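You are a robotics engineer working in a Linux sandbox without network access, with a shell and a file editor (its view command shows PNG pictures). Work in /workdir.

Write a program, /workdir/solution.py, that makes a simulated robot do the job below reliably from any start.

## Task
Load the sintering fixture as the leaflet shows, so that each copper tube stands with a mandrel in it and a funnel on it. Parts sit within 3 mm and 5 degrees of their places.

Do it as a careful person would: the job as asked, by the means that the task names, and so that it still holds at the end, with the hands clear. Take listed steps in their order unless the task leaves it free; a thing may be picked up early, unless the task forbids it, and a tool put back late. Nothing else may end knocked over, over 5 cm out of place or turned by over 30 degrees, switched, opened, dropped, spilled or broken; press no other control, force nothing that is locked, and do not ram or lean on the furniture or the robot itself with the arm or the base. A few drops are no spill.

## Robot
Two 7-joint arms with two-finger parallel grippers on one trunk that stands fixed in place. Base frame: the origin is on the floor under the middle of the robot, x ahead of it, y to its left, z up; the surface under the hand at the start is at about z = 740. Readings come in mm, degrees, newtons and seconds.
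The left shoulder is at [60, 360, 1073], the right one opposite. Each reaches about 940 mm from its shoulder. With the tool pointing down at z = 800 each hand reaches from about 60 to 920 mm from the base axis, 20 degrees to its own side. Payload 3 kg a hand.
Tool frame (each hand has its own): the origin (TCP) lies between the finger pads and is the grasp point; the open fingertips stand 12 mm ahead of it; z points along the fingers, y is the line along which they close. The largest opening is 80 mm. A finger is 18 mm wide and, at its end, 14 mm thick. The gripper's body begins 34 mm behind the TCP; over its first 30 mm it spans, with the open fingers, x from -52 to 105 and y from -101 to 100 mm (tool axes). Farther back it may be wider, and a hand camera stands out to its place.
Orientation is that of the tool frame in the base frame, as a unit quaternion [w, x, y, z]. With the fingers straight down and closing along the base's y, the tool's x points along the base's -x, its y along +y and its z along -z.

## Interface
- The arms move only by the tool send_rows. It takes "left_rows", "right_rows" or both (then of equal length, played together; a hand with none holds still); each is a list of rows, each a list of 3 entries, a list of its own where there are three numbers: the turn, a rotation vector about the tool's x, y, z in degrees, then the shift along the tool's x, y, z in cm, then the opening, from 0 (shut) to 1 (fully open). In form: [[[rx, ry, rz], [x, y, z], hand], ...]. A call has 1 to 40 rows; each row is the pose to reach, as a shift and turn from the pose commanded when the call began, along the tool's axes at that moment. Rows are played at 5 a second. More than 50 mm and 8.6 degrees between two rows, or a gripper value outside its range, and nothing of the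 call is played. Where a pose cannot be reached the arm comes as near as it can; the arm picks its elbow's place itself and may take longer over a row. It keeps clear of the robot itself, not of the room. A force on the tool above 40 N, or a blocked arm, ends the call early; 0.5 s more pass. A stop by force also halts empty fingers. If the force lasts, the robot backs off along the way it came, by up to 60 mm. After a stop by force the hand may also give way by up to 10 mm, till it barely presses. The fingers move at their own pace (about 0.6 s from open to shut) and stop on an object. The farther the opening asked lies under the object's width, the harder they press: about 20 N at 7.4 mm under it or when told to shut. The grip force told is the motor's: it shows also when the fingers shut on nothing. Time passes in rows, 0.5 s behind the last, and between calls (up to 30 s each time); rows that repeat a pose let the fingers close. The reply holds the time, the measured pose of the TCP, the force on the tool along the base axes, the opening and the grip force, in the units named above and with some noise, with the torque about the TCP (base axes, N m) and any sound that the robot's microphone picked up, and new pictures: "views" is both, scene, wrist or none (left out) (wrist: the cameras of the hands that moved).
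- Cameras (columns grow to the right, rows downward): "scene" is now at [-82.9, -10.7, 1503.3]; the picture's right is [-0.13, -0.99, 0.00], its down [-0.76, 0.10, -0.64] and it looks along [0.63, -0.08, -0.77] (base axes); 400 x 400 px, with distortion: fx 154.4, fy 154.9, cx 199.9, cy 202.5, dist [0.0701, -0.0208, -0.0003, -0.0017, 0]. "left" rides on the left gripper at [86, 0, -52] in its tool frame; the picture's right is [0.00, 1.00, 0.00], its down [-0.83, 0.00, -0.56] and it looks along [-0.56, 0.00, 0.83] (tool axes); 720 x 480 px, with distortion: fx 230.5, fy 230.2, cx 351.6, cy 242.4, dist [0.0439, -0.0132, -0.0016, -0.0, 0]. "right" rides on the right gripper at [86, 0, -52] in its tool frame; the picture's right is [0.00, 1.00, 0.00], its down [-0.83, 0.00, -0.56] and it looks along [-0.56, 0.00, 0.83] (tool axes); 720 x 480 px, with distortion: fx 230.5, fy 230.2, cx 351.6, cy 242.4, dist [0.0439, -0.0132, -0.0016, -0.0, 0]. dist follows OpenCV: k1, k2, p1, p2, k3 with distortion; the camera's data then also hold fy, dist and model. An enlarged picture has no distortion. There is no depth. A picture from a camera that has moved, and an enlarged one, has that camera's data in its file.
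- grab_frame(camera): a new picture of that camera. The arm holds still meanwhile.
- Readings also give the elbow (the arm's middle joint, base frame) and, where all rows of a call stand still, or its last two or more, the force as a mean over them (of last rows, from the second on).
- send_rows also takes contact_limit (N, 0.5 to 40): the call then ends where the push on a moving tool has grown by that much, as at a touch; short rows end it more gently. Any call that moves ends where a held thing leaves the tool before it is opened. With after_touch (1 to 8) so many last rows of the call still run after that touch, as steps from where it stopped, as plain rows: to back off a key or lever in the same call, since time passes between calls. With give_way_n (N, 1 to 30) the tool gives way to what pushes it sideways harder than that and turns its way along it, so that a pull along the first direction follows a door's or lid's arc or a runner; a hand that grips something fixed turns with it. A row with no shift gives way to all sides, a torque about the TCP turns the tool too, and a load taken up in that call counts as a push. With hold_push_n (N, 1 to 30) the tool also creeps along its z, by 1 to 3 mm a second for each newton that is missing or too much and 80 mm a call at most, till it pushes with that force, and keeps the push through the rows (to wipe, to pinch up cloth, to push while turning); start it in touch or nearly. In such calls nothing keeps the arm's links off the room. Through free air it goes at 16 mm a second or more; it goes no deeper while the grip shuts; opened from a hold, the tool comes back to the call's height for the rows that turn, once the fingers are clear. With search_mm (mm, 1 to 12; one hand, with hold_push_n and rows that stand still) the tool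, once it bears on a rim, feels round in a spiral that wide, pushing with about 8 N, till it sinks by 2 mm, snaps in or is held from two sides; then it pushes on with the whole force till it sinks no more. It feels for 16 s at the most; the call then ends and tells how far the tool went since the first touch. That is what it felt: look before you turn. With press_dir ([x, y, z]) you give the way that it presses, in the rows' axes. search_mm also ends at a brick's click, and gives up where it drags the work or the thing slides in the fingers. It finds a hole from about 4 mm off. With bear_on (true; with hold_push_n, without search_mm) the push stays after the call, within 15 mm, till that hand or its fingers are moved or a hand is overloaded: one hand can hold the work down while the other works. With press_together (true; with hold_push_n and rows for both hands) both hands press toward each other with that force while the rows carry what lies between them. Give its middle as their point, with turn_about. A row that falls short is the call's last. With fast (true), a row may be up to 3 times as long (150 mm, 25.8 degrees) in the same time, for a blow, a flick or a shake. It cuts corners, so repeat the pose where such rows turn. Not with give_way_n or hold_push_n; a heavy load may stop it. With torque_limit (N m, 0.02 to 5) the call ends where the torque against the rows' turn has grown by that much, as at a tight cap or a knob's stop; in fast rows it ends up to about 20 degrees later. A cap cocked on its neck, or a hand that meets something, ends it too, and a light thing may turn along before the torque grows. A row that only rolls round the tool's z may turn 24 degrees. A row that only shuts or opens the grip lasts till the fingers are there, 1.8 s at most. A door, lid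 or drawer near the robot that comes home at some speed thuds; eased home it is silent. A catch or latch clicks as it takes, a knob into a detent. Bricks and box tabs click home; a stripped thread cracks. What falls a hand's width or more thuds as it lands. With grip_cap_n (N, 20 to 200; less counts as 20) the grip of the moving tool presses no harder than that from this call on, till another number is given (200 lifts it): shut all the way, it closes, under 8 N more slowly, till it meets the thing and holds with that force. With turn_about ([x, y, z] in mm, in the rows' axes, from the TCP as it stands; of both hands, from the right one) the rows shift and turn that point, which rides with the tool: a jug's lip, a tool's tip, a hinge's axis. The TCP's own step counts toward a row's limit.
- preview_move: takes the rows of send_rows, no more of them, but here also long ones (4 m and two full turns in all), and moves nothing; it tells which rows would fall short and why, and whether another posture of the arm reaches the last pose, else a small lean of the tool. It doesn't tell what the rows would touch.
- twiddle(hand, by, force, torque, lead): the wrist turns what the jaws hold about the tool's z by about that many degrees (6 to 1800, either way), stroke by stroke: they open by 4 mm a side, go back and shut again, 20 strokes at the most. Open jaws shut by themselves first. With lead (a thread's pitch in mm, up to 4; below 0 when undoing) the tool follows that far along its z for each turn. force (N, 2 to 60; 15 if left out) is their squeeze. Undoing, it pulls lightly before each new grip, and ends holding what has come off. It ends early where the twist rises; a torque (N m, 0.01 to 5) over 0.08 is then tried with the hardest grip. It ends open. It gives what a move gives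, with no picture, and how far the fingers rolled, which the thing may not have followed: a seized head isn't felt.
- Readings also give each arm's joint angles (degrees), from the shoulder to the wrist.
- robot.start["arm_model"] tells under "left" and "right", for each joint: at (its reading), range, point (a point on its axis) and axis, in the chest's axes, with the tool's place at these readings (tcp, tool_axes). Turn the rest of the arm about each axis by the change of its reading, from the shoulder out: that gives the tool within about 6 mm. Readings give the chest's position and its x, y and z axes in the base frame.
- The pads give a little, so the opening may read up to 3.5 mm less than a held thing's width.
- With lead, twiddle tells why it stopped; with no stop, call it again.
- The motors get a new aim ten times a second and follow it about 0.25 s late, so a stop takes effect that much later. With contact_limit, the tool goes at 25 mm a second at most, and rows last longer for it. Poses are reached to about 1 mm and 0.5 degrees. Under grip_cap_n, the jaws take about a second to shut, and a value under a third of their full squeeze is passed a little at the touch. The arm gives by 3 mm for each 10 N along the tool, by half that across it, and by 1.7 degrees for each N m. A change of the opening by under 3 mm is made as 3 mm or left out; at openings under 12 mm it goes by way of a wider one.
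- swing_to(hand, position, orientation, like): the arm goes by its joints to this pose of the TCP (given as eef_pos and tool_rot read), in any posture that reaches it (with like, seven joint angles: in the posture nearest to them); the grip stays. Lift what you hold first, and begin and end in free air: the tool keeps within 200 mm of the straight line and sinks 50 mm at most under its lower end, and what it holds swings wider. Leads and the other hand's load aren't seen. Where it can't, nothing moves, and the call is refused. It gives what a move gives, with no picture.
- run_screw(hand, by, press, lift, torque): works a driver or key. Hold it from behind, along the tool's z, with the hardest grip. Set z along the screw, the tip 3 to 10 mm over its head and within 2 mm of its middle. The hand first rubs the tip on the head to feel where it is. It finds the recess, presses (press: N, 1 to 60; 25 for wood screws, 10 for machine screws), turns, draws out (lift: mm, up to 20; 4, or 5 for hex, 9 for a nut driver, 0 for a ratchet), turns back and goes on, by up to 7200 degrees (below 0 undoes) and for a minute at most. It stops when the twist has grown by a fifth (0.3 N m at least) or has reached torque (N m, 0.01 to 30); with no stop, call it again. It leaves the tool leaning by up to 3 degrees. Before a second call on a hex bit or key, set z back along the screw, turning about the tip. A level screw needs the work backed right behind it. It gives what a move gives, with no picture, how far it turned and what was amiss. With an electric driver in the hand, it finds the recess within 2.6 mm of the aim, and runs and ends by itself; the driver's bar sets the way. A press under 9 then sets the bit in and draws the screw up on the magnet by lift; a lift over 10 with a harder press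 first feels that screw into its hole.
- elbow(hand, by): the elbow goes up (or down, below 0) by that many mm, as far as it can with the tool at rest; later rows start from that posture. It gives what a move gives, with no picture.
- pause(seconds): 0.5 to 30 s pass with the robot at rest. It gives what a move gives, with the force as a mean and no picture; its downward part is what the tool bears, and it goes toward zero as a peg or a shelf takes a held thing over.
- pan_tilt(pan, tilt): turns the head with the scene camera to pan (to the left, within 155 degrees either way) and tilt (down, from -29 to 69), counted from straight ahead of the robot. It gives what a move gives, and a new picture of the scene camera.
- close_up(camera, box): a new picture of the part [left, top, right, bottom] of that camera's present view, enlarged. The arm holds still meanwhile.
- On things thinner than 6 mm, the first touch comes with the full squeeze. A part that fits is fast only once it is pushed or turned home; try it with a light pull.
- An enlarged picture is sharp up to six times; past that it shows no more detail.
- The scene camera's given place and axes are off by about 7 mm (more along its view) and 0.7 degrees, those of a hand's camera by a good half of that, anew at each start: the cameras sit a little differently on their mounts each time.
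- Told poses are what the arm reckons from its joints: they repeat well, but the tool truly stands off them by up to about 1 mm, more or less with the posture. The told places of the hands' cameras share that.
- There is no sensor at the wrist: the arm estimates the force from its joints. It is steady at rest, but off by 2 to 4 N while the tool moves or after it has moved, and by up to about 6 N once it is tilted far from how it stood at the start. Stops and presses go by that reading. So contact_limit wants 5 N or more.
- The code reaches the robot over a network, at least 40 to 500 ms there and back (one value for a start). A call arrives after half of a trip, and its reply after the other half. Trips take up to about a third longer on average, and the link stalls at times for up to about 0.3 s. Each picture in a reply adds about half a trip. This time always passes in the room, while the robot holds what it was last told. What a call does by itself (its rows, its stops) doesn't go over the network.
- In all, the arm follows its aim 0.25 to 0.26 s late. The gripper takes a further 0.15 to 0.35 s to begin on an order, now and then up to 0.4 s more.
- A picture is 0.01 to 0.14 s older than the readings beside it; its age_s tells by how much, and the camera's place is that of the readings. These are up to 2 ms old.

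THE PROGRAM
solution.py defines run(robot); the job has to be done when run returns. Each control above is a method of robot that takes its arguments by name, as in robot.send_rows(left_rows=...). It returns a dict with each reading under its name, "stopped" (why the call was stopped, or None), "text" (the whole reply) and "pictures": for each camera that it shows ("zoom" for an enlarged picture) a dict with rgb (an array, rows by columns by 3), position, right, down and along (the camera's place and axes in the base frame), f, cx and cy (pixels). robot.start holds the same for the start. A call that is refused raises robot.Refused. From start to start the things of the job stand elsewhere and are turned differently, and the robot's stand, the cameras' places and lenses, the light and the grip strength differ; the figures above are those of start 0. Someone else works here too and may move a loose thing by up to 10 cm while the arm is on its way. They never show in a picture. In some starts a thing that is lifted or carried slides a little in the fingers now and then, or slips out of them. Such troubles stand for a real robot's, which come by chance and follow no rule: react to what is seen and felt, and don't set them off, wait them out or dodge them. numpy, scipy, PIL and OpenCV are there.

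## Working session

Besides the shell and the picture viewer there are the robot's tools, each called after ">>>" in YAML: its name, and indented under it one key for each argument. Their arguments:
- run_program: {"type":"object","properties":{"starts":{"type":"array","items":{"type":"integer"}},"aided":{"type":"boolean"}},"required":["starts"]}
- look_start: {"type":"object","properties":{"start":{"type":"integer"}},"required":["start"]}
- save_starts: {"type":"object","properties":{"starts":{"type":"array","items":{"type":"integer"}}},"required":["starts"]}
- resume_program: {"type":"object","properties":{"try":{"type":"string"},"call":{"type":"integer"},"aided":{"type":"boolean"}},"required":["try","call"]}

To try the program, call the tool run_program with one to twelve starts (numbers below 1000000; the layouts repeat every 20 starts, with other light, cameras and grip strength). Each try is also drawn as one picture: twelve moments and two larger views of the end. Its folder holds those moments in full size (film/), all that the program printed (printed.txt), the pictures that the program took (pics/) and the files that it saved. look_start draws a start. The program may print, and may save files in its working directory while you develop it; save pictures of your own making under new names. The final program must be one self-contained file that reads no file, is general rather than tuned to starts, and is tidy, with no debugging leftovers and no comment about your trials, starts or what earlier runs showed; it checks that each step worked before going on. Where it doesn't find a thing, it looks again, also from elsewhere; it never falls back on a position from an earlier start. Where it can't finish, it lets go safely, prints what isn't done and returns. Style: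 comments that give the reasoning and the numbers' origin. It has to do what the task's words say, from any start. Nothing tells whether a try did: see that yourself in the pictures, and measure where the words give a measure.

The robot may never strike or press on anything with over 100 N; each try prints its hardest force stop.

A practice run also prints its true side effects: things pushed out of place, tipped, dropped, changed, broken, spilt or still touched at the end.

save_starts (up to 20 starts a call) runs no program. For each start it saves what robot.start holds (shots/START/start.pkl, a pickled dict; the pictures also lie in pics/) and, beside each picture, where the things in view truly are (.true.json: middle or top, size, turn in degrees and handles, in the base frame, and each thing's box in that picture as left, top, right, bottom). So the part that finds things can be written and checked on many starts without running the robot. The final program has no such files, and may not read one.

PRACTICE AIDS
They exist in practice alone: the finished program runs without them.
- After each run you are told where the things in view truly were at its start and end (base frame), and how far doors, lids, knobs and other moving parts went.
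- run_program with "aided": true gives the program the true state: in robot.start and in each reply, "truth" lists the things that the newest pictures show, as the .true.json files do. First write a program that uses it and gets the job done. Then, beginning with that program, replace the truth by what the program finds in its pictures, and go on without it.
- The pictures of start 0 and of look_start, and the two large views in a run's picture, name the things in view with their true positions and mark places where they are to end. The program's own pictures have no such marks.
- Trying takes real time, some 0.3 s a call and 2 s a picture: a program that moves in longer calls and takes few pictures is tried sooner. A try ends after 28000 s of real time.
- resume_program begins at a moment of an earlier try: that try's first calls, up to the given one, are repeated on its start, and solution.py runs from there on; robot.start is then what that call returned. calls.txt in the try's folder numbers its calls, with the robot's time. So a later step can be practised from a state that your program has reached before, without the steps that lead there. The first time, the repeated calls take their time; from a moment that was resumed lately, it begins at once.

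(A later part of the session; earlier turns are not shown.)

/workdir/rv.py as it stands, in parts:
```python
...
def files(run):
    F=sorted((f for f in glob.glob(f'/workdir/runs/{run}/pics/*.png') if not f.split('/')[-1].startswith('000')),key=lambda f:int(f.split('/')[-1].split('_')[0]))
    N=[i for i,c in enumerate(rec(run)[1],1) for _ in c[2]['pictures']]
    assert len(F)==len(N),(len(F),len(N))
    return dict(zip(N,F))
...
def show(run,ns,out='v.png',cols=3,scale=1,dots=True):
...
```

```bash
cd /workdir && sed -n 1,330p src/f_job.py
```

```text
# ------------------------------------------------------------------ the job

class Slipped(Exception):
    """The part has left the fingers."""


class Bench:
    """What is known of the table, and how to learn it from views."""

    # From the clamped base to the table's near edge, its ends, and the cartons at its back.
    FRONT, SIDES, BACK = 270, 650, 280

    def __init__(self):
        self.base, self.leaflet = Thing(BASE), Thing(LEAFLET)
        self.stands = {kind: Thing(kind.stand) for kind in (TUBES, MANDRELS, POSTS)}
        self.parts = []      # those that rest at known places
        self.lost_at = None  # where something has just gone missing
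        self.doubted = []    # places where a closer look found nothing

    def things(self, *without):
        return [t for t in (self.base, self.leaflet, *self.stands.values(), *self.parts) if t.pose and t not in without]

    def others(self, *without):
        return Group([(t.shape, t.pose) for t in self.things(*without)])

    def cloud(self, *without):
        """Surface points of everything known. The cartons count as a wall."""
        clamps = [self.base.pose.out(CLAMP.skin + [x, 0, 0]) for x in (-128, 128)]
        wall = grid([self.base.pose.p[0] + self.BACK], spaced(-700, 700, 15), TABLE + spaced(0, 120, 15))
        return np.vstack([t.skin for t in self.things(*without)] + clamps + [wall])

    def vacant(self, point, *without):
        """Whether a point is over the table and in no known thing."""
        dx, dy, _ = point - self.base.pose.p
        on_table = -self.FRONT < dx < self.BACK and abs(dy) < self.SIDES
        return on_table and not self.others(*without).hides(point + 3 * UP, point[None])[0]

    def loose(self, kind):
        return [p for p in self.parts if p.kind is kind and p.seat is None]

    def waiting(self, kind):
        return [p for p in self.loose(kind) if p.hole]

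    def seated(self):
        return [p for p in self.parts if p.seat is not None]

    def empty_seats(self, kind):
        return [x for x in kind.xs if not any(p.kind is kind and p.seat == x for p in self.parts)]

    def missing(self, kind):
        return len(self.empty_seats(kind)) - len(self.loose(kind))

    def seat_pose(self, kind, x, base=None):
        return (base or self.base.pose) @ Pose((x, 0, kind.rest))

    def fixture(self):
        return Group([(BASE, Pose())] + [(p.shape, Pose((p.seat, 0, p.kind.rest))) for p in self.seated()])

    def filled_stand(self, kind):
        return Group([(kind.stand, Pose())] + [(p.shape, p.hole) for p in self.waiting(kind)])

    def place_stand(self, kind, pose):
        self.stands[kind].pose = pose
        for part in self.waiting(kind):
            if pose:
                part.pose = pose @ part.hole
            else:
                self.forget(part)

    def forget(self, part):
        self.parts.remove(part)
        self.lost_at = middle(part.shape, part.pose)

    def free_spot(self, part):
        """An empty place on the table before the base, handy for both arms."""
        cloud = self.cloud(part)[::3, :2]
        shifts = grid(np.arange(55 - self.FRONT, -90, 20), np.arange(-440, 440, 20), [0])
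        spots = [self.base.pose.moved(shift) for shift in shifts if self.base.pose.p[0] + shift[0] > 400]
        outline = grid([-1, -0.5, 0, 0.5, 1], [0], [0]) * (100 if part.kind is BARS else part.shape.height / 3)

        def merit(spot):
            space = np.linalg.norm(spot.out(outline)[:, None, :2] - cloud, axis=-1).min()
            return min(space, 115) - 0.08 * length(spot.p - [520, 0.4 * part.pose.p[1], TABLE])

        return max(spots, key=merit)

    # The limits below lie between the supports of true fits, 0.4 to 0.9 by how near the
    # view is, and the 0.1 to 0.25 that an outline gets from clutter by chance.

    def find_stand(self, kind, plan):
        """Finds a kind's stand and which of its holes are filled. Two stands look alike, so
        it has to hold what is expected, but for one part that may have fallen."""
        stand, best = self.stands[kind], 0.45
        among = self.others(stand, *self.waiting(kind))
        expected = self.missing(kind) + len(self.waiting(kind))
        guesses = [g for g in plan.rectangles(kind.stand.size, steel, 8) if self.vacant(g.p + 15 * UP, stand, *self.waiting(kind))]
        for guess in guesses[:5] + [stand.pose] * bool(stand.pose):
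            views = best_views(plan.views, guess)
            found = fit_resting(views, kind.stand, guess, 8, 8, 5, among)
            around = Group(among.members + [(kind.stand, found.pose)])
            signs = np.array([kind.stands_at(views, found.pose @ hole, around) for hole in kind.holes])
            log("  stand?", kind.name, found.pose.p, found.support, signs * 100)  #DEV
            if found.support > 0.3 and (signs > 0.3).sum() >= expected - 1 and found.support + signs.mean() > best:
                best, stand.pose = found.support + signs.mean(), found.pose
                self.parts = [p for p in self.parts if p not in self.waiting(kind)]
                self.parts += [Part(kind, found.pose @ hole, hole) for hole, sign in zip(kind.holes, signs) if sign > 0.3]
        log("stand", kind.name, best, stand.pose and stand.pose.p, len(self.waiting(kind)))  #DEV

    def find_loose(self, kind, plan, fallen):
        """Finds parts that are in no stand: in a seat, if one has fallen, or on the table."""
        for x in self.empty_seats(kind) if fallen else []:
            seat = self.seat_pose(kind, x)
            if self.missing(kind) > 0 and kind.stands_at(best_views(plan.views, seat), seat, self.others()) > 0.45:
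                self.parts.append(Part(kind, seat, seat=x))
        options, among = [], self.others()
        for guess in [g for g in kind.guesses(plan, fallen) if self.missing(kind) > 0 and self.vacant(middle(kind.shape, g))]:
            views = best_views(plan.views, guess)
            found = fit_resting(views, kind.shape, guess, 10, 8, 5 if kind is not FUNNELS else 25, among)
            doubts = sum(length(place - middle(kind.shape, found.pose)) < 25 for place in self.doubted)
            options.append((kind.evidence(views, found, among) - 0.15 * doubts, found.pose))
            log("  loose?", kind.name, middle(kind.shape, found.pose), found.pose.tilt, course(kind.shape, found.pose), found.support, options[-1][0], tag=(views[0], found))  #DEV
        for evidence, pose in sorted(options, key=lambda option: -option[0]):
            sure = evidence > (0.45 if kind.colour is colourless else 0.25)
            if sure and self.missing(kind) > 0 and self.vacant(middle(kind.shape, pose)):
                self.parts.append(Part(kind, pose))
                log("found", kind.name, middle(kind.shape, pose), pose.tilt, evidence)  #DEV

    def find(self, views, fallen):
        """Looks in wide views for whatever isn't known."""
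        plan = Plan(views)
        if not self.leaflet.pose:
            found = find_leaflet(views, self.base.pose)
            log("leaflet", found.pose.p, found.pose.yaw, found.support)  #DEV
            self.leaflet.pose = found.pose if found.support > 0.4 else None
        for kind in (TUBES, MANDRELS, POSTS, BARS, FUNNELS):
            if kind.stand and self.missing(kind) > 0:
                self.find_stand(kind, plan)
            if self.missing(kind) > 0:
                self.find_loose(kind, plan, fallen)

    def complete(self):
        return bool(self.leaflet.pose) and all(self.missing(kind) <= 0 for kind in KIT)

    def unchanged(self, view):
        """Forgets the loose things that a wide view shows to be gone; tells if there are none."""

        def gone(shape, pose, *members):
            found = fit([view], shape, pose, (0,) * 6, (2, 2, 0.5, 0, 0, 1), among=self.others(*members))
            if found.seen > 0.6 and view.scale(pose.p) > 0.6: log("  still?", pose.p, found.seen, view.scale(pose.p), found.support)  #DEV
            return found.seen > 0.6 and view.scale(pose.p) > 0.6 and found.support < 0.25

        for kind, stand in self.stands.items():
            if self.waiting(kind) and gone(self.filled_stand(kind), stand.pose, stand, *self.waiting(kind)):
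                self.place_stand(kind, None)
        for part in self.loose(BARS) + self.loose(FUNNELS):
            if gone(part.shape, part.pose, part):
                self.forget(part)
        return self.lost_at is None


class Job(Bench):
    TOUCH = 7.0   # over the 2 to 4 N by which a moving arm misjudges its force
    HIGH = 930.0  # here the fingertips pass 35 mm over the mandrels, the tallest parts

    def __init__(self, robot):
        super().__init__()
        self.arms = [Arm(robot, "left"), Arm(robot, "right")]
        self.busy = None  # the arm that is over the table; the other is parked

    # ---- moving

    def park(self, arm):
        if length(arm.stance.p - arm.rest.p) > 5:
            try:
                arm.go(arm.stance.level(max(arm.stance.p[2], 1040)), arm.rest)
            except FellShort:
                arm.unwind()

    def use(self, arm):
        self.busy = arm
        for other in self.arms:
            if other is not arm:
                self.park(other)

    def room(self, arm, stances, cloud):
        """The least clearance of the hand and its load along a path; little if it is hard to reach."""
        least = np.inf
        for start, end in zip(stances, stances[1:]):
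            angle = abs(end.heading - start.heading) + abs(end.pitch - start.pitch)
            for share in spaced(0, 1, 1 / (1 + length(end.p - start.p) / 20 + angle / 10)):
                stance = start.towards(end, share)
                close = near(cloud, stance.p, 260)
                least = min(least, clearance(stance, max(arm.gap, arm.opening), close), max(5, 25 + 50 * (1.1 - arm.strain(stance))))
                if arm.part:
                    skin, load = arm.part.shape.skin, stance @ arm.part.grip
                    for sag in (0, 15):  # a load can slide down in the fingers unnoticed
                        least = min(least, distance(np.array([[skin.min(0), skin.max(0)]]), load.into(close + sag * UP)))
        return least

    def travel(self, arm, goal, again=True):
        """Up, across and down; no higher than leaves 20 mm all round."""
        start, cloud, paths = arm.stance, self.cloud(), []
        lowest = max(start.p[2], goal.p[2])
        for z, detour in grid(np.arange(lowest, max(lowest + 1, 1110), 12), [0, 130]):
            path = [start.level(z), start.towards(goal, 0.5).level(z).moved([-detour, 0, 0]), goal.level(z)]
            if not detour or z > lowest + 70:
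                paths.append((self.room(arm, path, cloud[cloud[:, 2] > z - 220]), path))
                if paths[-1][0] > 20:
                    break
        path = max(paths, key=lambda option: option[0])[1]
        try:
            if not self.move(arm, *path, goal, pace=35 if arm.part else 45):
                raise GiveUp("something unseen is in the hand's way")
        except FellShort:
            if not again:
                raise
            arm.unwind()
            self.travel(arm, goal, again=False)

    def move(self, arm, *stances, **how):
        arrived = arm.go(*stances, **how)
        if arm.part and not arm.holds():
            raise Slipped
        return arrived

    def look_over(self, point, height, swing, box=None):
        """A view down on a place, or from as near it as a hand can come."""
        cloud, options = near(self.cloud(), point, 600), []
        for arm, back, up in itertools.product(self.arms, (0, 60, 120, 200, 300), (0, 60)):
            reach = unit((point - arm.shoulder) * [1, 1, 0])
            stance = Stance([*(point - back * reach)[:2], height + up], bearing(reach) + swing)
            options.append((effort(arm, stance, 80, cloud, 0) + (back + up) / 100 + (arm is not self.busy), arm, stance))
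        cost, arm, stance = min(options, key=lambda option: option[0])
        if cost < np.inf:
            self.use(arm)
            self.travel(arm, stance)
        return self.busy.look(box, most=3)

    # ---- finding things

    def find_base(self):
        """Finds the base in a wide view of each hand, and calibrates both cameras on it."""
        for x, y, z in ((470, 230, 1090), (400, 190, 1110), (500, 280, 1060)):
            for arm in self.arms:
                arm.go(arm.stance.level(max(z, arm.stance.p[2])), Stance([x, y * arm.side - 25, z], 0))
            views = [arm.look() for arm in self.arms]
            for view in views:
                view.arm.table_tone = table_tone(view)
            guesses = [pose for view in views for pose in Plan([view]).rectangles(BASE.size, black, 5)]
            fits = [[fit_resting([view], BASE, pose, 15, 15, 4) for view in views] for pose in guesses]
            found = max(max(fits, key=lambda pair: sum(f.support for f in pair)), key=lambda f: f.support)
            log("base", found.pose.p, found.support, sorted(round(sum(f.support for f in p), 2) for p in fits)[::-1][:5])  #DEV
            if found.support < 0.5:
                continue
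            poses = [self.calibrate(arm, found.pose, views) for arm in self.arms]
            if all(poses):
                # Each arm is off by a mm or so in its own way; both are brought to one base.
                centre = np.mean([pose.p for pose in poses], axis=0)
                self.base.pose = upright([*centre[:2], TABLE], 90 + np.mean([wrap(pose.yaw - 90, 180) for pose in poses]))
                for arm, pose in zip(self.arms, poses):
                    arm.bias = self.base.pose.p - pose.p
                    arm.shift_world(arm.bias)
                    log("cal", arm.name, (MOUNT.inverse() @ arm.mount).p, arm.bias, self.base.pose.p, self.base.pose.yaw)  #DEV
                return views
        raise GiveUp("the fixture's base wasn't found")

    def calibrate(self, arm, base, wide):
        """Views the base under six turns of the tool, from above all parts and well short
        of the leaflet. Some wide views are added to `wide` on the way."""
        corners = base.out(grid([-130, 130], [-45, 45], [0, 30]))
        self.use(arm)
        reach = (base.p - arm.shoulder) * [1, 1, 0]
        point = base.p - unit(reach) * max(100, length(reach) - 640)
        views = []
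        for yaw, pitch, z in ((15, 0, 1070), (0, 20, 960), (55, 0, 960), (0, -22, 960), (-75, 0, 960), (-20, 0, 1030)):
            arm.go(Stance([*point[:2], z], bearing(reach) + yaw * arm.side, pitch))
            views.append(arm.look(corners))
            if yaw not in (0, 15):
                wide.append(arm.look())
        arm.go(Stance([480, 330 * arm.side - 25, 1090], 0))
        wide.append(arm.look())
        return calibrate(arm, views, base)

    def survey(self, fallen=True):
        """Searches for what is missing: close round the place where it was lost, then more
        widely, then over the whole table from above the leaflet's height."""
        rounds = [(grid([470, 700], [-380, -20, 340], [TABLE]), 1060), (grid([420, 620], [-450, -200, 120, 350], [TABLE]), 1060)]
        if self.lost_at is not None:
            rounds = [(self.lost_at + 60 * circle(3), self.HIGH), (self.lost_at + 190 * circle(4), self.HIGH + 60)] + rounds
        self.lost_at = None
        for places, height in rounds:
            if not self.complete():
                places = sorted(places, key=lambda place: place[1])
                self.find([self.look_over(place, height, 25 * (k % 3 - 1)) for k, place in enumerate(places)], fallen)

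    # ---- picking

    def sight(self, arm, part):
        """Measures a part from just above it; forgets its place if it isn't there."""
        kind = part.kind
        if part.hole:
            members = self.stands[kind], *self.waiting(kind)
            view = arm.look(np.vstack([thing.skin for thing in members]))
            found = fit_resting([view], self.filled_stand(kind), members[0].pose, 12, 12, 5, self.others(*members))
            log("  stand", found.pose.p - members[0].pose.p, found.support, tag=(view, found))  #DEV
            self.place_stand(kind, found.pose if found.support > 0.4 else None)
            if part in self.parts: log("  sight", kind.stands_at([view], part.pose, self.others(part)))  #DEV
            if part in self.parts and kind.stands_at([view], part.pose, self.others(part)) < 0.3:
                self.forget(part)
        else:
            view, among, poses = arm.look(part.skin, most=2.5), self.others(part), [part.pose]
            if part.pose.tilt > 20:  # which end is which shows only from near
                poses.append(part.pose.nudged(np.array([0, 0, 0, 0, 0, 180]), upright(middle(part.shape, part.pose))))
            found = max((fit_resting([view], part.shape, pose, 15, 15, 6, among) for pose in poses), key=lambda f: f.merit)
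            log("  sight", found.pose.p - part.pose.p, found.pose.tilt, found.support, kind.evidence([view], found, among), tag=(view, found))  #DEV
            if kind.evidence([view], found, among) > 0.42:
                part.pose = found.pose
            else:
                self.doubted.append(middle(part.shape, part.pose))
                self.forget(part)
        return part in self.parts

    def steady(self, arm, part):
        """Measures the part between the open fingers. In its hole it may lean a little."""
        view, among = arm.look(part.skin), self.others(part)
        if part.hole:
            found = fit([view], part.shape, part.pose, (5, 5, 0, 0, 0, 0), (3, 3, 0.3, 1, 1, 0), among=among)
        else:
            found = fit_resting([view], part.shape, part.pose, 4, 4, 2, among)
```

```bash
cd /workdir && sed -n 331,600p src/f_job.py; cat src/z_dev.py; cat ed.py
```

```text
        log("  steady", found.pose.p - part.pose.p, found.pose.tilt, found.support, tag=(view, found))  #DEV
        if found.support > 0.35:
            part.pose = found.pose
        return found.support > 0.35

    def pick(self, way):
        """Takes hold of the part and draws it up; tells whether it has it."""
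        arm, part, planned = way.arm, way.part, way.part.pose

        def stance():
            """The planned stance, carried along with what the looks have found since."""
            pointing = course(part.shape, planned)
            swing = 0 if pointing is None else wrap(course(part.shape, part.pose) - pointing)
            held_at = [pose.out(part.kind.hold * UP) for pose in (planned, part.pose)]
            shift = held_at[1] + turn([0, 0, swing]) @ (way.stance.p - held_at[0]) - way.stance.p
            return Stance(way.stance.p + shift * [1, 1, way.stance.p[2] > TABLE + 20], way.stance.heading + swing, way.stance.pitch)

        log("pick", part.kind.name, arm.name, way.cost, way.stance.p, way.stance.heading, way.stance.pitch, way.opening)  #DEV
        self.use(arm)
        arm.opening = way.opening
        above = part.skin[:, 2].max() + 45
        self.travel(arm, way.stance.level(max(above, self.HIGH)))
        if not self.unchanged(arm.look()):
            return False
        arm.go(way.stance.level(above))
        if not self.sight(arm, part) or length(stance().p - way.stance.p) > 6:
            return False
        arm.go(stance().level(above - 25))
        if any(arm.go(stance(), pace=4, touch=self.TOUCH) for _ in range(2)) and self.steady(arm, part):
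            if length(stance().p - arm.tool.p) > 1.5:
                arm.go(stance(), pace=2.5, touch=self.TOUCH)
            off = inject_grip(arm, part)  #DEV
            arm.grip(0)
            arm.part, part.grip = part, squared(arm.tool.inverse() @ part.pose)
            part.grip = off(part.grip)  #DEV
            log("  grip", arm.gap, part.grip.p, arm.force)  #DEV
            if arm.holds():
                self.parts.remove(part)
                self.move(arm, arm.stance.moved(45 * UP), pace=12)  # slowly out of the 24 mm deep hole
                return True
        arm.failed.append(way.stance)
        self.release(arm, way.opening, above)
        return False

    def release(self, arm, opening, height):
        arm.part = None
        arm.grip(opening)
        arm.go(arm.stance.level(max(height, arm.stance.p[2])), pace=20)

    # ---- placing

    def sight_base(self, own, side, among):
        """The base's pose as the working arm sees it from here, or None; and the other
        hand's view, shifted by the mm or two that it needs to agree."""
        seen = fit(own, self.fixture(), self.base.pose, (0,) * 6, (1, 1, 0.3, 0, 0, 0.15), among=among)
        afar = fit([side], self.fixture(), seen.pose, (0, 5, 5, 0, 0, 0), (0.5, 3, 3, 0, 0, 0),
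                   side.camera @ Pose(R=turn([0, -90, 0])), among)
        log("  seat", seen.pose.p - self.base.pose.p, seen.support, afar.pose.p - seen.pose.p, afar.support, tag=(own[-1], seen))  #DEV
        if afar.support > 0.3:
            side = side.as_from(side.told.moved(seen.pose.p - afar.pose.p))
        return seen.pose if seen.support > 0.3 else None, side

    def sight_seat(self, views, kind, x, base, among):
        """A mandrel or a funnel has to meet the top of its tube, which has a mm of play."""
        seat = self.seat_pose(kind, x, base)
        if kind in (MANDRELS, FUNNELS):
            tube = self.seat_pose(TUBES, x, base)
            others = self.others(*(p for p in self.seated() if p.kind is TUBES and p.seat == x))
            found = fit(views, TUBE, tube, (0,) * 6, (0.2, 0.2, 0.2, 0.5, 0.5, 0), among=Group(others.members + among.members))
            lean = found.pose.out(TUBE.height * UP) - tube.out(TUBE.height * UP)
            log("  tube top", lean, found.support, tag=(views[1], found))  #DEV
            if found.support > 0.4:
                seat = seat.moved(0.7 * lean * [1, 1, 0])
        return seat

    def lower(self, arm, stance, drop):
        """Lowers the load till it touches, and tells how far short of the stance that was.
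        The arm stops a quarter of a second late, so it creeps. A stop where there is
        nothing to touch may be its own error: then it goes on once more."""
        self.move(arm, stance.moved((drop + 30) * UP), stance.moved((drop + 7) * UP))
        short = np.inf
        for _ in range(3):
            self.move(arm, stance.moved(-7 * UP), pace=2.5, touch=self.TOUCH)
            before, short = short, arm.tool.p[2] - stance.p[2]
            log("  down", short, arm.tool.p - stance.p, arm.force)  #DEV
            if short < 2.5 or abs(short - drop) < 4 or before - short < 1.5:
                break
        return short

    def put(self, arm, goal, x, swing):
        """Brings the load to rest in its seat at `x`, or else on the table; tells whether
        it is there. `swing` is how far it may have turned in the fingers."""
        part, kind = arm.part, arm.part.kind
        drop = 0 if x is None else kind.entry - kind.rest
        cost, stance = best_placing(arm, part, part.grip, goal, self.cloud(), arm.stance.heading)
        log(" put", x, cost, stance.heading, stance.pitch)  #DEV
        if cost == np.inf:
            return False
        # Two looks, both higher than a load can slide. The bar hides the fixture from the
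        # camera, so that is looked at from beside it.
        hover, own = stance.moved([-65 if kind is BARS and drop else 0, 0, drop]), []
        for height in (55, 30):
            self.travel(arm, hover.moved(height * UP))
            load = (arm.tool @ part.grip).out(part.shape.skin)
            box = np.vstack([load, load - 25 * UP, goal.out(grid([-55, 55], [-35, 35], [drop]))])
            own.append(arm.look(box))
        side = self.arms[arm is self.arms[0]].look(box)
        hand = (Hand(arm.gap), own[-1].tool)
        carried = Group([hand] + [(part.shape, view.tool @ part.grip) for view in own])
        base, side = self.sight_base(own, side, carried)
        grip, found = fit_held(own, side, part.shape, part.grip, swing, Group([hand]))
        if found.support > 0.4 and (base or x is None):
            part.grip = grip
            if x is not None:
                goal = self.sight_seat([*own, side], kind, x, base, carried)
            stance = placing_stance(part, grip, goal, stance.heading)
            # Under 8 mm short it is well into its hole, and slides the rest by itself.
            if -5 < self.lower(arm, stance, drop) < 8:
                return True
            self.move(arm, stance.at(arm.stance.p).level(stance.p[2] + drop + 30), pace=8)
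        arm.failed.append(stance)
        return False

    def check(self, part):
        """Looks whether a part sits in its seat, if in doubt from more sides. One that is
        stuck too high counts as loose again; one that isn't there as lost."""
        views, among = [], self.others(part)
        for swing in (None, -35, 35):
            views.append(self.busy.look(part.skin, most=3) if swing is None
                         else self.look_over(part.pose.p - [50, 0, 0], self.HIGH, swing, part.skin))
            found = fit(views, part.shape, part.pose, (2, 2, 12, 0, 0, 0), (1, 1, 6, 0.8, 0.8, 0.5), among=among)
            there = part.kind.evidence(views, found, among) > 0.4
            log("  check", found.pose.p - part.pose.p, found.pose.tilt, found.support, part.kind.evidence(views, found, among), tag=(views[-1], found))  #DEV
            if there and length(middle(part.shape, found.pose) - middle(part.shape, part.pose)) < 3 and found.pose.tilt < 5:
                return
        part.seat = None
        if there:
            part.pose = found.pose
        else:
            self.forget(part)

    # ---- the steps

    def carry(self, way, goal, x=None):
        """One go at bringing a part to its seat at `x`, or to a place on the table. If it
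        won't go in, it is put back where it came from, to be gripped afresh."""
        arm, part, kind = way.arm, way.part, way.part.kind
        try:
            if not self.pick(way):
                return
            if any(self.put(arm, goal, x, swing) for swing in (8, 20, 35)):
                part = Part(kind, goal, seat=x)
            else:
                back = placing_stance(part, part.grip, part.pose, way.stance.heading)
                self.travel(arm, back.moved(55 * UP))
                self.lower(arm, back, 25)
        except Slipped:
            place = (arm.tool @ part.grip).p
            log("SLIPPED", arm.tool.p, arm.tool.p - way.stance.p, arm.gap, [l for l in arm.said.split("\n") if "sound" in l or "heard" in l or "thud" in l])  #DEV
            if x is None or length((place - goal.p)[:2]) > 5:
                self.release(arm, kind.opening, self.HIGH)
                self.lost_at = place
                return
            part = Part(kind, goal, seat=x)
        self.parts.append(part)
        self.release(arm, kind.opening, part.skin[:, 2].max() + 40)
        if part.seat is not None:
            self.check(part)

    def shift(self, part, limit=np.inf):
        """Moves a part that is hard to get at to a free spot, if that costs less than the
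        limit. One that lies is turned sideways, where the hand can lean over it."""
        spot = self.free_spot(part)
        goals = [spot] if part.pose.tilt < 20 else [part.shape.lying(spot.p, pointing) for pointing in (90, -90)]
        way, goal = min(((best_way(self.arms, part, g, self.cloud(part)), g) for g in goals), key=lambda option: option[0])
        log("shift", part.kind.name, way.cost, limit, goal.p)  #DEV
        if way.cost < limit:
            self.carry(way, goal)
        return way.cost < limit

    def clear_the_way(self, kind):
        """The bar or a funnel may stand so near the base that the hand couldn't get at it
        once the fixture has grown. Such a part is moved first."""
        grown = [self.seat_pose(k, x).out(k.shape.skin) for k in KIT[:KIT.index(kind)] for x in k.xs]
        for _ in range(len(kind.xs) + 3):
            if self.lost_at is not None:
                self.survey()
            close = [part for part in self.loose(kind) if length(part.pose.p - self.base.pose.p) < 230]
            later = [best_way(self.arms, p, self.seat_pose(kind, 0), np.vstack([self.cloud(p), *grown])).cost for p in close]
            if not any(cost > 3 and self.shift(part, cost - 1) for part, cost in zip(close, later)):
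                return

    def install(self, kind):
        """Fills the seats of one kind, the most awkward seat first, each with the handiest
        part, or with the part that is stuck in it."""
        for _ in range(len(kind.xs) + 8):
            if not self.empty_seats(kind):
                return
            if self.lost_at is not None or not self.loose(kind):
                self.survey()
            if self.empty_seats(kind) and not self.loose(kind):
                raise GiveUp(f"a {kind.name} can't be found")
            ways = []
            for x in self.empty_seats(kind):
                seat = self.seat_pose(kind, x)
                stuck = [p for p in self.loose(kind) if length((p.pose.p - seat.p)[:2]) < 8]
                way = min(best_way(self.arms, p, seat, self.cloud(p)) for p in stuck or self.loose(kind))
                ways += [(way, seat, x)] * bool(way.part)
            if ways:
                self.carry(*max(ways, key=lambda option: option[0]))
            elif self.empty_seats(kind) and not any(self.shift(p) for p in self.loose(kind) if not p.hole):
                raise GiveUp(f"the hand can't get at a {kind.name}")
        if self.empty_seats(kind):
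            raise GiveUp(f"a {kind.name} won't go into its place")

    def inspect(self):
        """A last look, from before the fixture, at whether every part is still in it."""
        box = np.vstack([part.skin for part in self.seated()])
        views = [self.look_over(self.base.pose.p + [-110, y, 0], self.HIGH, 0, box) for y in (-50, 50)]
        for part in self.seated():
            log("  last", part.kind.name, part.kind.stands_at(views, part.pose, self.others(part)))  #DEV
            if part.kind.stands_at(views, part.pose, self.others(part)) < 0.25:
                raise GiveUp(f"a {part.kind.name} no longer looks seated")

    def work(self):
        self.find(self.find_base(), fallen=False)
        self.survey(fallen=False)
        if not all(thing.pose for thing in (self.leaflet, *self.stands.values())):
            raise GiveUp("the leaflet or a stand wasn't found, so the hands can't go down safely")
        for kind in (BARS, FUNNELS):
            self.clear_the_way(kind)
        for kind in KIT:
            self.install(kind)
        self.inspect()

    def withdraw(self):
        """Sets down what a hand still holds, on whatever is under it, and parks both."""
        for arm in self.arms:
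            if arm.part:
                arm.go(arm.stance.level(TABLE + 15), pace=4, touch=self.TOUCH)
                self.release(arm, arm.part.kind.opening, self.HIGH)
            self.park(arm)


def run(robot):
    job = Job(robot)
    try:
        job.work()
        print("The fixture is loaded.")
    except (GiveUp, robot.Refused) as reason:
        undone = [f"{len(job.empty_seats(kind))} x {kind.name}" for kind in KIT if job.empty_seats(kind)]
        print(f"Not finished: {reason}. Not put in: {', '.join(undone) or 'nothing'}.")
    job.withdraw()

import pickle, os, traceback  #DEV
_LOG, _TAGS, _N = [], [], [0, 0.0]  #DEV
def log(*a, tag=None, side=None):  #DEV
    def f(x):  #DEV
        if isinstance(x, np.ndarray): return "[" + " ".join(f"{v:.1f}" for v in x) + "]"  #DEV
        return f"{x:.2f}" if isinstance(x, (float, np.floating)) else str(x)  #DEV
    _LOG.append(f"{_N[0]:3d} {_N[1]:5.0f} " + " ".join(f(x) for x in a))  #DEV
    if tag: _TAGS.append(dict(line=_LOG[-1], n=tag[0].lens.get("n"), arm=tag[0].arm.name, gap=tag[0].gap, mount=(tag[0].arm.mount.p, tag[0].arm.mount.R), bias=tag[0].arm.bias, tone=tag[0].arm.table_tone, pose=(tag[1].pose.p, tag[1].pose.R), uv=np.vstack([t.uv for t in tag[1].traces])))  #DEV
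    if side: _TAGS[-1]["side"] = dict(n=side.lens.get("n"), arm=side.arm.name, gap=side.gap, mount=(side.arm.mount.p, side.arm.mount.R), bias=side.arm.bias, tone=side.arm.table_tone, told=(side.told.p, side.told.R), uv=tag[1].traces[-1].uv); _TAGS[-1]["uv"] = tag[1].traces[1].uv  #DEV
class _Rec:  #DEV
    def __init__(s, r): s.r, s.start, s.Refused, s.calls = r, r.start, r.Refused, []  #DEV
    def __getattr__(s, name):  #DEV
        def call(**k):  #DEV
            rep = getattr(s.r, name)(**k); _N[0] += 1; _N[1] = rep.get("clock", _N[1])  #DEV
            for p in (rep.get("pictures") or {}).values(): p["n"] = _N[0]  #DEV
            s.calls.append((name, k, {**rep, "pictures": {c: {a: b for a, b in p.items() if a != "rgb"} for c, p in (rep.get("pictures") or {}).items()}}))  #DEV
            return rep  #DEV
        return call  #DEV
_run = run  #DEV
def run(robot):  #DEV
    rec = _Rec(robot)  #DEV
    try: _run(rec)  #DEV
    except Exception: print(traceback.format_exc()[-900:])  #DEV
    open("log.txt", "w").write("\n".join(_LOG) + "\n"); pickle.dump((rec.start, rec.calls, _TAGS), open("rec.pkl", "wb"))  #DEV
MODE = "MODE_NONE"  #DEV
_RNG = np.random.default_rng()  #DEV
def inject_grip(arm, part):  #DEV
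    if "SLIDE" not in MODE: return lambda g: g  #DEV
    most = {POSTS: 13, BARS: 5, TUBES: 20, MANDRELS: 21, FUNNELS: 10}[part.kind]  #DEV
    up, swing = _RNG.uniform(0.15, 1) * most, _RNG.choice([0, 0, 1]) * _RNG.uniform(-6, 6)  #DEV
    before = arm.stance  #DEV
    after = Stance(before.p + up * UP, before.heading, before.pitch + swing); arm.go(after, pace=8)  #DEV
    def off(g):  #DEV
        log("  inject", up, swing, g.p, turn_of(g.R)); return squared(before.inverse() @ after @ g)  #DEV
    return off  #DEV
def sub(f,a,b):
    f='/workdir/src/'+f; s=open(f).read(); assert s.count(a)==1,(f,a,s.count(a)); open(f,'w').write(s.replace(a,b))
def between(f,a,b,new):
    f='/workdir/src/'+f; s=open(f).read(); assert s.count(a)==1,(f,a,s.count(a)); i=s.index(a); j=s.index(b,i); open(f,'w').write(s[:i]+new+s[j:])
```

>>> run_program:
  starts: [9,13,19,15,12]

```text
start 9: the program ran to its end; ended at 593 s after 317 calls; force stops 0; side effects: none; picture: runs/015_start9/film.png
truly, at the start (base frame, mm): ceramic post middle [578.0, 262.0, 792.0], turned -98.0 degrees; ceramic post middle [572.0, 218.0, 792.0], turned -98.0 degrees; guide bar middle [595.0, 44.0, 746.0], turned -78.0 degrees; swaged tube middle [732.0, 186.0, 801.0], turned -64.0 degrees; swaged tube middle [751.0, 147.0, 801.0], turned -64.0 degrees; swaged tube middle [771.0, 107.0, 801.0], turned -64.0 degrees; steel mandrel middle [617.0, -175.0, 813.0], turned -74.0 degrees; steel mandrel middle [629.0, -218.0, 813.0], turned -74.0 degrees; steel mandrel middle [642.0, -260.0, 813.0], turned -74.0 degrees; powder funnel middle [768.0, -6.0, 765.0], turned 129.0 degrees; powder funnel middle [717.0, -236.0, 765.0], turned -151.0 degrees; powder funnel middle [522.0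, -352.0, 765.0], turned 157.0 degrees; post stand middle [575.0, 240.0, 755.0], turned -98.0 degrees; mandrel stand middle [629.0, -218.0, 755.0], turned -74.0 degrees; tube stand middle [751.0, 147.0, 755.0], turned -64.0 degrees
truly, at the end (base frame, mm): ceramic post middle [710.0, 45.0, 791.0], turned 173.0 degrees; ceramic post middle [710.0, -145.0, 791.0], turned -7.0 degrees; guide bar middle [710.0, -50.0, 819.0], turned -90.0 degrees; swaged tube middle [710.0, -2.0, 803.0], turned -78.0 degrees; swaged tube middle [710.0, -51.0, 803.0], turned -49.0 degrees; swaged tube middle [710.0, -98.0, 803.0], turned -64.0 degrees; steel mandrel middle [711.0, -2.0, 823.0], turned -89.0 degrees; steel mandrel middle [710.0, -99.0, 823.0], turned -74.0 degrees; steel mandrel middle [709.0, -51.0, 823.0], turned -28.0 degrees; powder funnel middle [711.0, -50.0, 850.0], turned -36.0 degrees; powder funnel middle [710.0, -2.0, 850.0], turned -166.0 degrees; powder funnel middle [711.0, -98.0, 850.0], turned -128.0 degrees
Not finished: a tube no longer looks seated. Not put in: nothing.

start 13: the program ran to its end; ended at 663 s after 323 calls; force stops 0; side effects: none; picture: runs/015_start13/film.png
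truly, at the start (base frame, mm): ceramic post middle [558.0, 246.0, 792.0], turned -113.0 degrees; ceramic post middle [541.0, 205.0, 792.0], turned -113.0 degrees; guide bar middle [571.0, 13.0, 746.0], turned -146.0 degrees; swaged tube middle [731.0, 222.0, 801.0], turned -74.0 degrees; swaged tube middle [743.0, 180.0, 801.0], turned -74.0 degrees; swaged tube middle [755.0, 138.0, 801.0], turned -74.0 degrees; steel mandrel middle [735.0, -299.0, 813.0], turned -108.0 degrees; steel mandrel middle [722.0, -341.0, 813.0], turned -108.0 degrees; steel mandrel middle [708.0, -383.0, 813.0], turned -108.0 degrees; powder funnel middle [763.0, -41.0, 765.0], turned -88.0 degrees; powder funnel middle [599.0, -140.0, 765.0], turned -83.0 degrees; powder funnel middle [508.0, -406.0, 765.0], turned -91.0 degrees; post stand middle [549.0, 226.0, 755.0], turned -113.0 degrees; tube stand middle [743.0, 180.0, 755.0], turned -74.0 degrees; mandrel stand middle [722.0, -341.0, 755.0], turned -108.0 degrees
truly, at the end (base frame, mm): ceramic post middle [710.0, -145.0, 791.0], turned -69.0 degrees; ceramic post middle [710.0, 45.0, 791.0], turned -143.0 degrees; guide bar middle [711.0, -50.0, 819.0], turned -90.0 degrees; swaged tube middle [710.0, -2.0, 803.0], turned -90.0 degrees; swaged tube middle [710.0, -98.0, 803.0], turned -29.0 degrees; swaged tube middle [710.0, -50.0, 803.0], turned -120.0 degrees; steel mandrel middle [709.0, -3.0, 823.0], turned -109.0 degrees; steel mandrel middle [711.0, -50.0, 823.0], turned -108.0 degrees; steel mandrel middle [711.0, -99.0, 823.0], turned -60.0 degrees; powder funnel middle [709.0, -50.0, 850.0], turned 46.0 degrees; powder funnel middle [710.0, -98.0, 850.0], turned -54.0 degrees; powder funnel middle [710.0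, -2.0, 850.0], turned -151.0 degrees
The fixture is loaded.

start 19: the program ran to its end; ended at 585 s after 310 calls; force stops 0; side effects: none; picture: runs/015_start19/film.png
truly, at the start (base frame, mm): ceramic post middle [608.0, 300.0, 792.0], turned -89.0 degrees; ceramic post middle [609.0, 256.0, 792.0], turned -89.0 degrees; guide bar middle [504.0, -223.0, 746.0], turned -96.0 degrees; swaged tube middle [745.0, 307.0, 801.0], turned -59.0 degrees; swaged tube middle [767.0, 269.0, 801.0], turned -59.0 degrees; swaged tube middle [790.0, 231.0, 801.0], turned -59.0 degrees; steel mandrel middle [743.0, -235.0, 813.0], turned -127.0 degrees; steel mandrel middle [717.0, -270.0, 813.0], turned -127.0 degrees; steel mandrel middle [690.0, -305.0, 813.0], turned -127.0 degrees; powder funnel middle [599.0, 2.0, 765.0], turned 158.0 degrees; powder funnel middle [527.0, 85.0, 765.0], turned -171.0 degrees; powder funnel middle [610.0, -162.0, 765.0], turned -141.0 degrees; mandrel stand middle [717.0, -270.0, 755.0], turned -127.0 degrees; post stand middle [609.0, 278.0, 755.0], turned -89.0 degrees; tube stand middle [767.0, 269.0, 755.0], turned -59.0 degrees
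truly, at the end (base frame, mm): ceramic post middle [710.0, -95.0, 791.0], turned -14.0 degrees; ceramic post middle [710.0, 95.0, 791.0], turned -89.0 degrees; guide bar middle [710.0, 0.0, 819.0], turned 90.0 degrees; swaged tube middle [710.0, 0.0, 803.0], turned -89.0 degrees; swaged tube middle [710.0, -48.0, 803.0], turned -44.0 degrees; swaged tube middle [710.0, 48.0, 803.0], turned -73.0 degrees; steel mandrel middle [710.0, 47.0, 823.0], turned -172.0 degrees; steel mandrel middle [709.0, 0.0, 823.0], turned -112.0 degrees; steel mandrel middle [711.0, -48.0, 823.0], turned -112.0 degrees; powder funnel middle [710.0, 48.0, 850.0], turned 128.0 degrees; powder funnel middle [710.0, 0.0, 850.0], turned -171.0 degrees; powder funnel middle [711.0, -48.0, 850.0], turned -96.0 degrees
The fixture is loaded.

start 15: the program ran to its end; ended at 612 s after 317 calls; force stops 0; side effects: none; picture: runs/015_start15/film.png
truly, at the start (base frame, mm): ceramic post middle [584.0, 253.0, 792.0], turned -98.0 degrees; ceramic post middle [578.0, 209.0, 792.0], turned -98.0 degrees; guide bar middle [626.0, -30.0, 746.0], turned 53.0 degrees; swaged tube middle [761.0, 227.0, 801.0], turned -98.0 degrees; swaged tube middle [755.0, 183.0, 801.0], turned -98.0 degrees; swaged tube middle [748.0, 139.0, 801.0], turned -98.0 degrees; steel mandrel middle [748.0, -259.0, 813.0], turned -88.0 degrees; steel mandrel middle [749.0, -303.0, 813.0], turned -88.0 degrees; steel mandrel middle [751.0, -347.0, 813.0], turned -88.0 degrees; powder funnel middle [876.0, -338.0, 765.0], turned 68.0 degrees; powder funnel middle [660.0, -177.0, 765.0], turned -139.0 degrees; powder funnel middle [556.0, -330.0, 765.0], turned -61.0 degrees; post stand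 middle [581.0, 231.0, 755.0], turned -98.0 degrees; mandrel stand middle [749.0, -303.0, 755.0], turned -88.0 degrees; tube stand middle [755.0, 183.0, 755.0], turned -98.0 degrees
truly, at the end (base frame, mm): ceramic post middle [760.0, 45.0, 791.0], turned -8.0 degrees; ceramic post middle [760.0, -145.0, 791.0], turned -158.0 degrees; guide bar middle [760.0, -51.0, 819.0], turned 90.0 degrees; swaged tube middle [760.0, -99.0, 803.0], turned -50.0 degrees; swaged tube middle [760.0, -50.0, 803.0], turned -39.0 degrees; swaged tube middle [760.0, -3.0, 803.0], turned -53.0 degrees; steel mandrel middle [760.0, -51.0, 824.0], turned -133.0 degrees; steel mandrel middle [759.0, -100.0, 824.0], turned -180.0 degrees; powder funnel middle [760.0, -100.0, 850.0], turned 116.0 degrees; powder funnel middle [760.0, -3.0, 850.0], turned 113.0 degrees; powder funnel middle [759.0, -51.0, 850.0], turned -165.0 degrees
Not finished: a mandrel no longer looks seated. Not put in: nothing.

start 12: the program ran to its end; ended at 512 s after 318 calls; force stops 0; side effects: none; picture: runs/015_start12/film.png
truly, at the start (base frame, mm): ceramic post middle [541.0, 282.0, 792.0], turned -54.0 degrees; ceramic post middle [567.0, 247.0, 792.0], turned -54.0 degrees; guide bar middle [549.0, -220.0, 746.0], turned 89.0 degrees; swaged tube middle [756.0, 304.0, 801.0], turned -87.0 degrees; swaged tube middle [758.0, 260.0, 801.0], turned -87.0 degrees; swaged tube middle [760.0, 216.0, 801.0], turned -87.0 degrees; steel mandrel middle [647.0, -181.0, 813.0], turned -87.0 degrees; steel mandrel middle [649.0, -224.0, 813.0], turned -87.0 degrees; steel mandrel middle [651.0, -268.0, 813.0], turned -87.0 degrees; powder funnel middle [728.0, -317.0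, 765.0], turned 48.0 degrees; powder funnel middle [844.0, -335.0, 765.0], turned 80.0 degrees; powder funnel middle [635.0, -349.0, 765.0], turned -120.0 degrees; post stand middle [554.0, 264.0, 755.0], turned -54.0 degrees; mandrel stand middle [649.0, -224.0, 755.0], turned -87.0 degrees; tube stand middle [758.0, 260.0, 755.0], turned -87.0 degrees; sintering leaflet middle [926.0, -12.0, 873.0], turned -91.0 degrees
truly, at the end (base frame, mm): ceramic post middle [710.0, 95.0, 791.0], turned -145.0 degrees; ceramic post middle [718.0, -108.0, 799.0], turned -57.0 degrees; guide bar middle [711.0, 0.0, 824.0], turned 90.0 degrees; swaged tube middle [756.0, 304.0, 801.0], turned -87.0 degrees; swaged tube middle [758.0, 260.0, 801.0], turned -87.0 degrees; swaged tube middle [760.0, 216.0, 801.0], turned -87.0 degrees; steel mandrel middle [647.0, -181.0, 813.0], turned -87.0 degrees; steel mandrel middle [649.0, -224.0, 813.0], turned -87.0 degrees; steel mandrel middle [651.0, -268.0, 813.0], turned -87.0 degrees; powder funnel middle [728.0, -317.0, 765.0], turned 48.0 degrees; powder funnel middle [844.0, -335.0, 765.0], turned 80.0 degrees; powder funnel middle [635.0, -349.0, 765.0], turned -120.0 degrees
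Not finished: a guide bar won't go into its place. Not put in: 1 x guide bar, 3 x tube, 3 x mandrel, 3 x funnel.
```

```bash
cd /workdir && grep -v "stand?\|loose?\|still?\| cal \|DRIFT" runs/015_start12/log.txt | cut -c1-170 | head -70
```

```text
  4     3 base [712.9 9.1 740.0] 0.66 [1.28, 1.27, 1.06, 1.06, 1.05]
 40    56 leaflet [828.4 -8.5 740.0] -91.82 0.63
 40    56 stand tube 1.18 [758.5 262.5 739.9] 3
 40    56 stand mandrel 1.35 [648.7 -223.9 739.8] 3
 40    56 stand post 1.12 [552.4 265.8 740.5] 2
 40    56 found guide bar [548.8 -221.1 746.1] 0.00 0.73
 40    56 found funnel [634.5 -351.2 765.0] 0.00 0.39
 40    56 found funnel [848.1 -337.3 764.9] 0.00 0.39
 40    56 found funnel [729.0 -320.3 765.0] 0.00 0.38
 40    56 pick post right 2.68 [565.5 248.1 809.5] 90.00 12.00 32
 44    91   stand [0.5 -1.4 0.2] 0.72
 44    91   sight 0.74
 47    96   steady [0.0 -0.8 0.4] 0.29 0.73
 49   100   inject 11.51 -3.30 [11.1 -0.0 66.9] [-0.0 -170.8 -0.0]
 49   100   grip 16.90 [12.5 0.0 54.9] [0.3 0.6 0.4]
 50   101  put -95.00 0.80 90.00 12.47
 55   107   seat [-0.8 -0.8 -0.1] 0.85 [-0.4 0.0 -0.3] 0.61
 55   107   hand SLID [-0.0 -0.3 -0.2] 0.25 [4.4 -0.5 -11.1] 0.65 [71.7 74.0 15.2]
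 57   113   down 1.02 [0.5 -0.3 1.0] [0.0 -0.1 0.5]
 60   116   check [-1.2 -1.5 2.3] 0.28 0.80 0.80
 62   121   check [-1.2 -0.9 1.1] 0.41 0.61 0.61
 62   121 pick post left 1.37 [539.9 282.1 809.7] -15.00 -12.00 32
 67   131   stand [1.1 0.2 0.4] 0.64
 67   131   sight 0.74
 70   136   steady [-0.4 -0.2 0.6] 0.47 0.71
 72   139   inject 3.10 -2.73 [-15.3 -0.0 58.4] [0.0 165.7 0.0]
 72   139   grip 17.10 [-11.9 -0.0 56.1] [-0.5 -0.9 0.0]
 73   140  put 95.00 0.75 -60.00 -11.57
 78   146   seat [-0.6 -0.4 0.3] 0.69 [1.0 -0.5 0.4] 0.66
 78   146   hand SLID [1.3 -0.8 0.0] 0.38 [2.5 -0.8 -2.3] 0.62 [61.0 64.6 52.5]
 80   152   down 1.70 [0.2 -0.0 1.7] [-0.3 1.1 -0.5]
 83   155   check [-0.9 1.1 5.0] 0.18 0.71 0.71
 85   157   check [-0.6 0.6 3.0] 0.25 0.61 0.61
 87   161   check [-0.5 0.4 2.1] 0.43 0.59 0.59
 87   161 pick guide bar left 3.25 [530.8 -220.8 753.6] -91.12 0.00 80
 91   169   sight [0.9 0.2 0.4] 0.00 0.73 0.73
 94   173   steady [-0.1 -2.9 1.0] 0.00 0.67
 97   178   inject 4.35 4.12 [1.3 0.0 17.4] [-0.0 -175.7 -0.0]
 97   178   grip 35.80 [0.0 0.0 13.1] [-0.9 1.1 3.6]
 98   180  put 0.00 0.35 -90.03 0.18
103   185   seat [-0.2 0.1 0.6] 0.54 [0.9 -1.0 -0.1] 0.58
103   185   hand SLID [-0.9 1.2 -0.3] 0.32 [-1.8 -0.2 -4.3] 0.59 [64.4 66.5 40.9]
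105   192   down 1.63 [0.1 -1.0 1.6] [-0.3 -0.6 1.5]
108   196   check [-2.4 0.4 2.2] 0.25 0.23 0.23
110   198   check [-4.1 3.6 6.3] 1.17 0.51 0.51
112   202   check [-4.4 3.9 7.4] 2.97 0.71 0.71
112   202 pick guide bar right 0.68 [705.9 5.0 833.9] 87.27 0.00 50
117   215   sight [-0.4 -0.5 -0.4] 2.97 0.66 0.66
120   219   steady [-0.1 0.7 -0.2] 2.97 0.73
122   222   inject 0.96 -0.00 [0.4 -0.0 14.6] [-0.0 -177.1 -0.0]
122   222   grip 35.80 [0.4 -0.0 13.7] [0.5 0.1 0.6]
123   224  put 0.00 0.37 89.97 2.86
128   228   seat [0.1 1.2 -0.2] 0.33 [-1.0 -0.7 -0.1] 0.55
128   228   hand  [-0.1 0.0 -1.1] 0.63 [-0.0 0.0 -1.2] 0.63 [66.8 68.9 50.0]
130   234   down 6.35 [0.4 0.4 6.4] [-0.9 0.2 0.8]
131   235   down 6.25 [0.5 0.2 6.3] [-0.2 1.0 0.4]
134   238   check [0.1 1.1 5.9] 2.74 0.66 0.66
136   243   check [0.2 0.2 6.6] 2.47 0.52 0.52
138   247   check [0.3 0.6 6.8] 3.16 0.72 0.72
138   247 pick guide bar right 0.78 [710.9 1.7 833.3] 90.45 0.00 50
142   252   sight [0.0 0.3 -0.5] 3.16 0.66 0.66
145   257   steady [-0.8 0.2 -0.1] 3.16 0.77
147   260   inject 2.28 3.49 [1.0 0.0 15.6] [-0.0 -173.3 -0.0]
147   260   grip 35.80 [0.0 0.0 13.4] [-0.4 0.2 1.7]
148   262  put 0.00 0.37 89.97 3.20
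153   266   seat [0.2 0.1 -0.1] 0.38 [-0.6 0.1 -0.4] 0.52
153   266   hand SLID [-0.3 -0.3 -1.4] 0.41 [-1.6 0.1 -2.2] 0.63 [66.8 65.1 55.2]
155   272   down 5.79 [0.6 0.7 5.8] [-0.1 0.5 1.3]
156   273   down 5.79 [0.7 0.7 5.8] [-0.5 0.9 0.3]
159   276   check [0.3 1.2 5.7] 2.80 0.69 0.69
```

```bash
cd /workdir && grep "last" runs/015_start9/log.txt runs/015_start13/log.txt runs/015_start19/log.txt runs/015_start15/log.txt | cut -c1-100; cat rv.py
```

```text
runs/015_start9/log.txt:316   587   last post 0.66
runs/015_start9/log.txt:316   587   last post 0.79
runs/015_start9/log.txt:316   587   last guide bar 0.74
runs/015_start9/log.txt:316   587   last tube 0.18
runs/015_start13/log.txt:322   656   last post 0.83
runs/015_start13/log.txt:322   656   last post 0.81
runs/015_start13/log.txt:322   656   last guide bar 0.87
runs/015_start13/log.txt:322   656   last tube 0.68
runs/015_start13/log.txt:322   656   last tube 0.72
runs/015_start13/log.txt:322   656   last tube 0.71
runs/015_start13/log.txt:322   656   last mandrel 0.76
runs/015_start13/log.txt:322   656   last mandrel 0.59
runs/015_start13/log.txt:322   656   last mandrel 0.63
runs/015_start13/log.txt:322   656   last funnel 0.80
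runs/015_start13/log.txt:322   656   last funnel 0.79
runs/015_start13/log.txt:322   656   last funnel 0.75
runs/015_start19/log.txt:309   579   last post 0.65
runs/015_start19/log.txt:309   579   last post 0.70
runs/015_start19/log.txt:309   579   last guide bar 0.77
runs/015_start19/log.txt:309   579   last tube 0.77
runs/015_start19/log.txt:309   579   last tube 0.74
runs/015_start19/log.txt:309   579   last tube 0.71
runs/015_start19/log.txt:309   579   last mandrel 0.51
runs/015_start19/log.txt:309   579   last mandrel 0.52
runs/015_start19/log.txt:309   579   last mandrel 0.58
runs/015_start19/log.txt:309   579   last funnel 0.70
runs/015_start19/log.txt:309   579   last funnel 0.75
runs/015_start19/log.txt:309   579   last funnel 0.75
runs/015_start15/log.txt:316   606   last post 0.64
runs/015_start15/log.txt:316   606   last post 0.63
runs/015_start15/log.txt:316   606   last guide bar 0.75
runs/015_start15/log.txt:316   606   last tube 0.58
runs/015_start15/log.txt:316   606   last tube 0.62
runs/015_start15/log.txt:316   606   last tube 0.66
runs/015_start15/log.txt:316   606   last mandrel 0.68
runs/015_start15/log.txt:316   606   last mandrel 0.55
runs/015_start15/log.txt:316   606   last mandrel 0.15
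import sys,pickle,glob,cv2,numpy as np
import functools
@functools.lru_cache(None)
def rec(run): return pickle.load(open(f'/workdir/runs/{run}/rec.pkl','rb'))
import functools
@functools.lru_cache(None)
def files(run):
    F=sorted((f for f in glob.glob(f'/workdir/runs/{run}/pics/*.png') if not f.split('/')[-1].startswith('000')),key=lambda f:int(f.split('/')[-1].split('_')[0]))
    N=[i for i,c in enumerate(rec(run)[1],1) for _ in c[2]['pictures']]
    assert len(F)==len(N),(len(F),len(N))
    return dict(zip(N,F))
def pic(run,n): return cv2.imread(files(run)[n])
def show(run,ns,out='v.png',cols=3,scale=1,dots=True):
    T=rec(run)[2]; ims=[]
    for n in ns:
        im=cv2.resize(pic(run,n)[:480,:720],None,fx=scale,fy=scale,interpolation=cv2.INTER_CUBIC); im=cv2.copyMakeBorder(im,0,int(480*scale)-im.shape[0],0,int(720*scale)-im.shape[1],0)
        for k,t in enumerate([t for t in T if t['n']==n]):
            if dots:
                for u in t['uv']: cv2.circle(im,tuple(np.rint(((u+.5)*scale-.5)*16).astype(int).tolist()),12,[(0,0,255),(0,255,0),(255,0,255)][k%3],-1,cv2.LINE_AA,4)
            cv2.putText(im,t['line'][:80],(3,14+14*k),0,.42,(0,255,255))
        ims.append(im)
    while len(ims)%cols: ims.append(ims[0]*0)
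    cv2.imwrite(out,np.vstack([np.hstack(ims[i:i+cols]) for i in range(0,len(ims),cols)]))
def calls(run,a,b):
    for i,(name,k,r) in enumerate(rec(run)[1],1):
        if a<=i<=b and name=='send_rows':
            h='left' if 'left_rows' in k else 'right'
            print(i,h,len(k[h+'_rows']),np.round(k[h+'_rows'][-1][1],1),k.get('contact_limit'),r[h+'_eef_pos'],r[h+'_wrist_force'],r[h+'_finger_gap'],r[h+'_joint angles'],(r['stopped'] or '')[:160])
if __name__=='__main__':
    if sys.argv[2]=='c': calls(sys.argv[1],int(sys.argv[3]),int(sys.argv[4]))
    else: show(sys.argv[1],[int(a) for a in sys.argv[2:]],cols=2 if len(sys.argv)<=6 else 3)
```

```bash
cd /workdir && python -c "
import rv
print([k for k in rv.files('015_start12') if 50<k<115])
rv.show('015_start12',[52,54,55,60,62,77,83,87,102],cols=3,scale=0.8)"
```

```text
[52, 54, 55, 60, 62, 65, 67, 70, 75, 77, 78, 83, 85, 87, 89, 91, 94, 100, 102, 103, 108, 110, 112]
```

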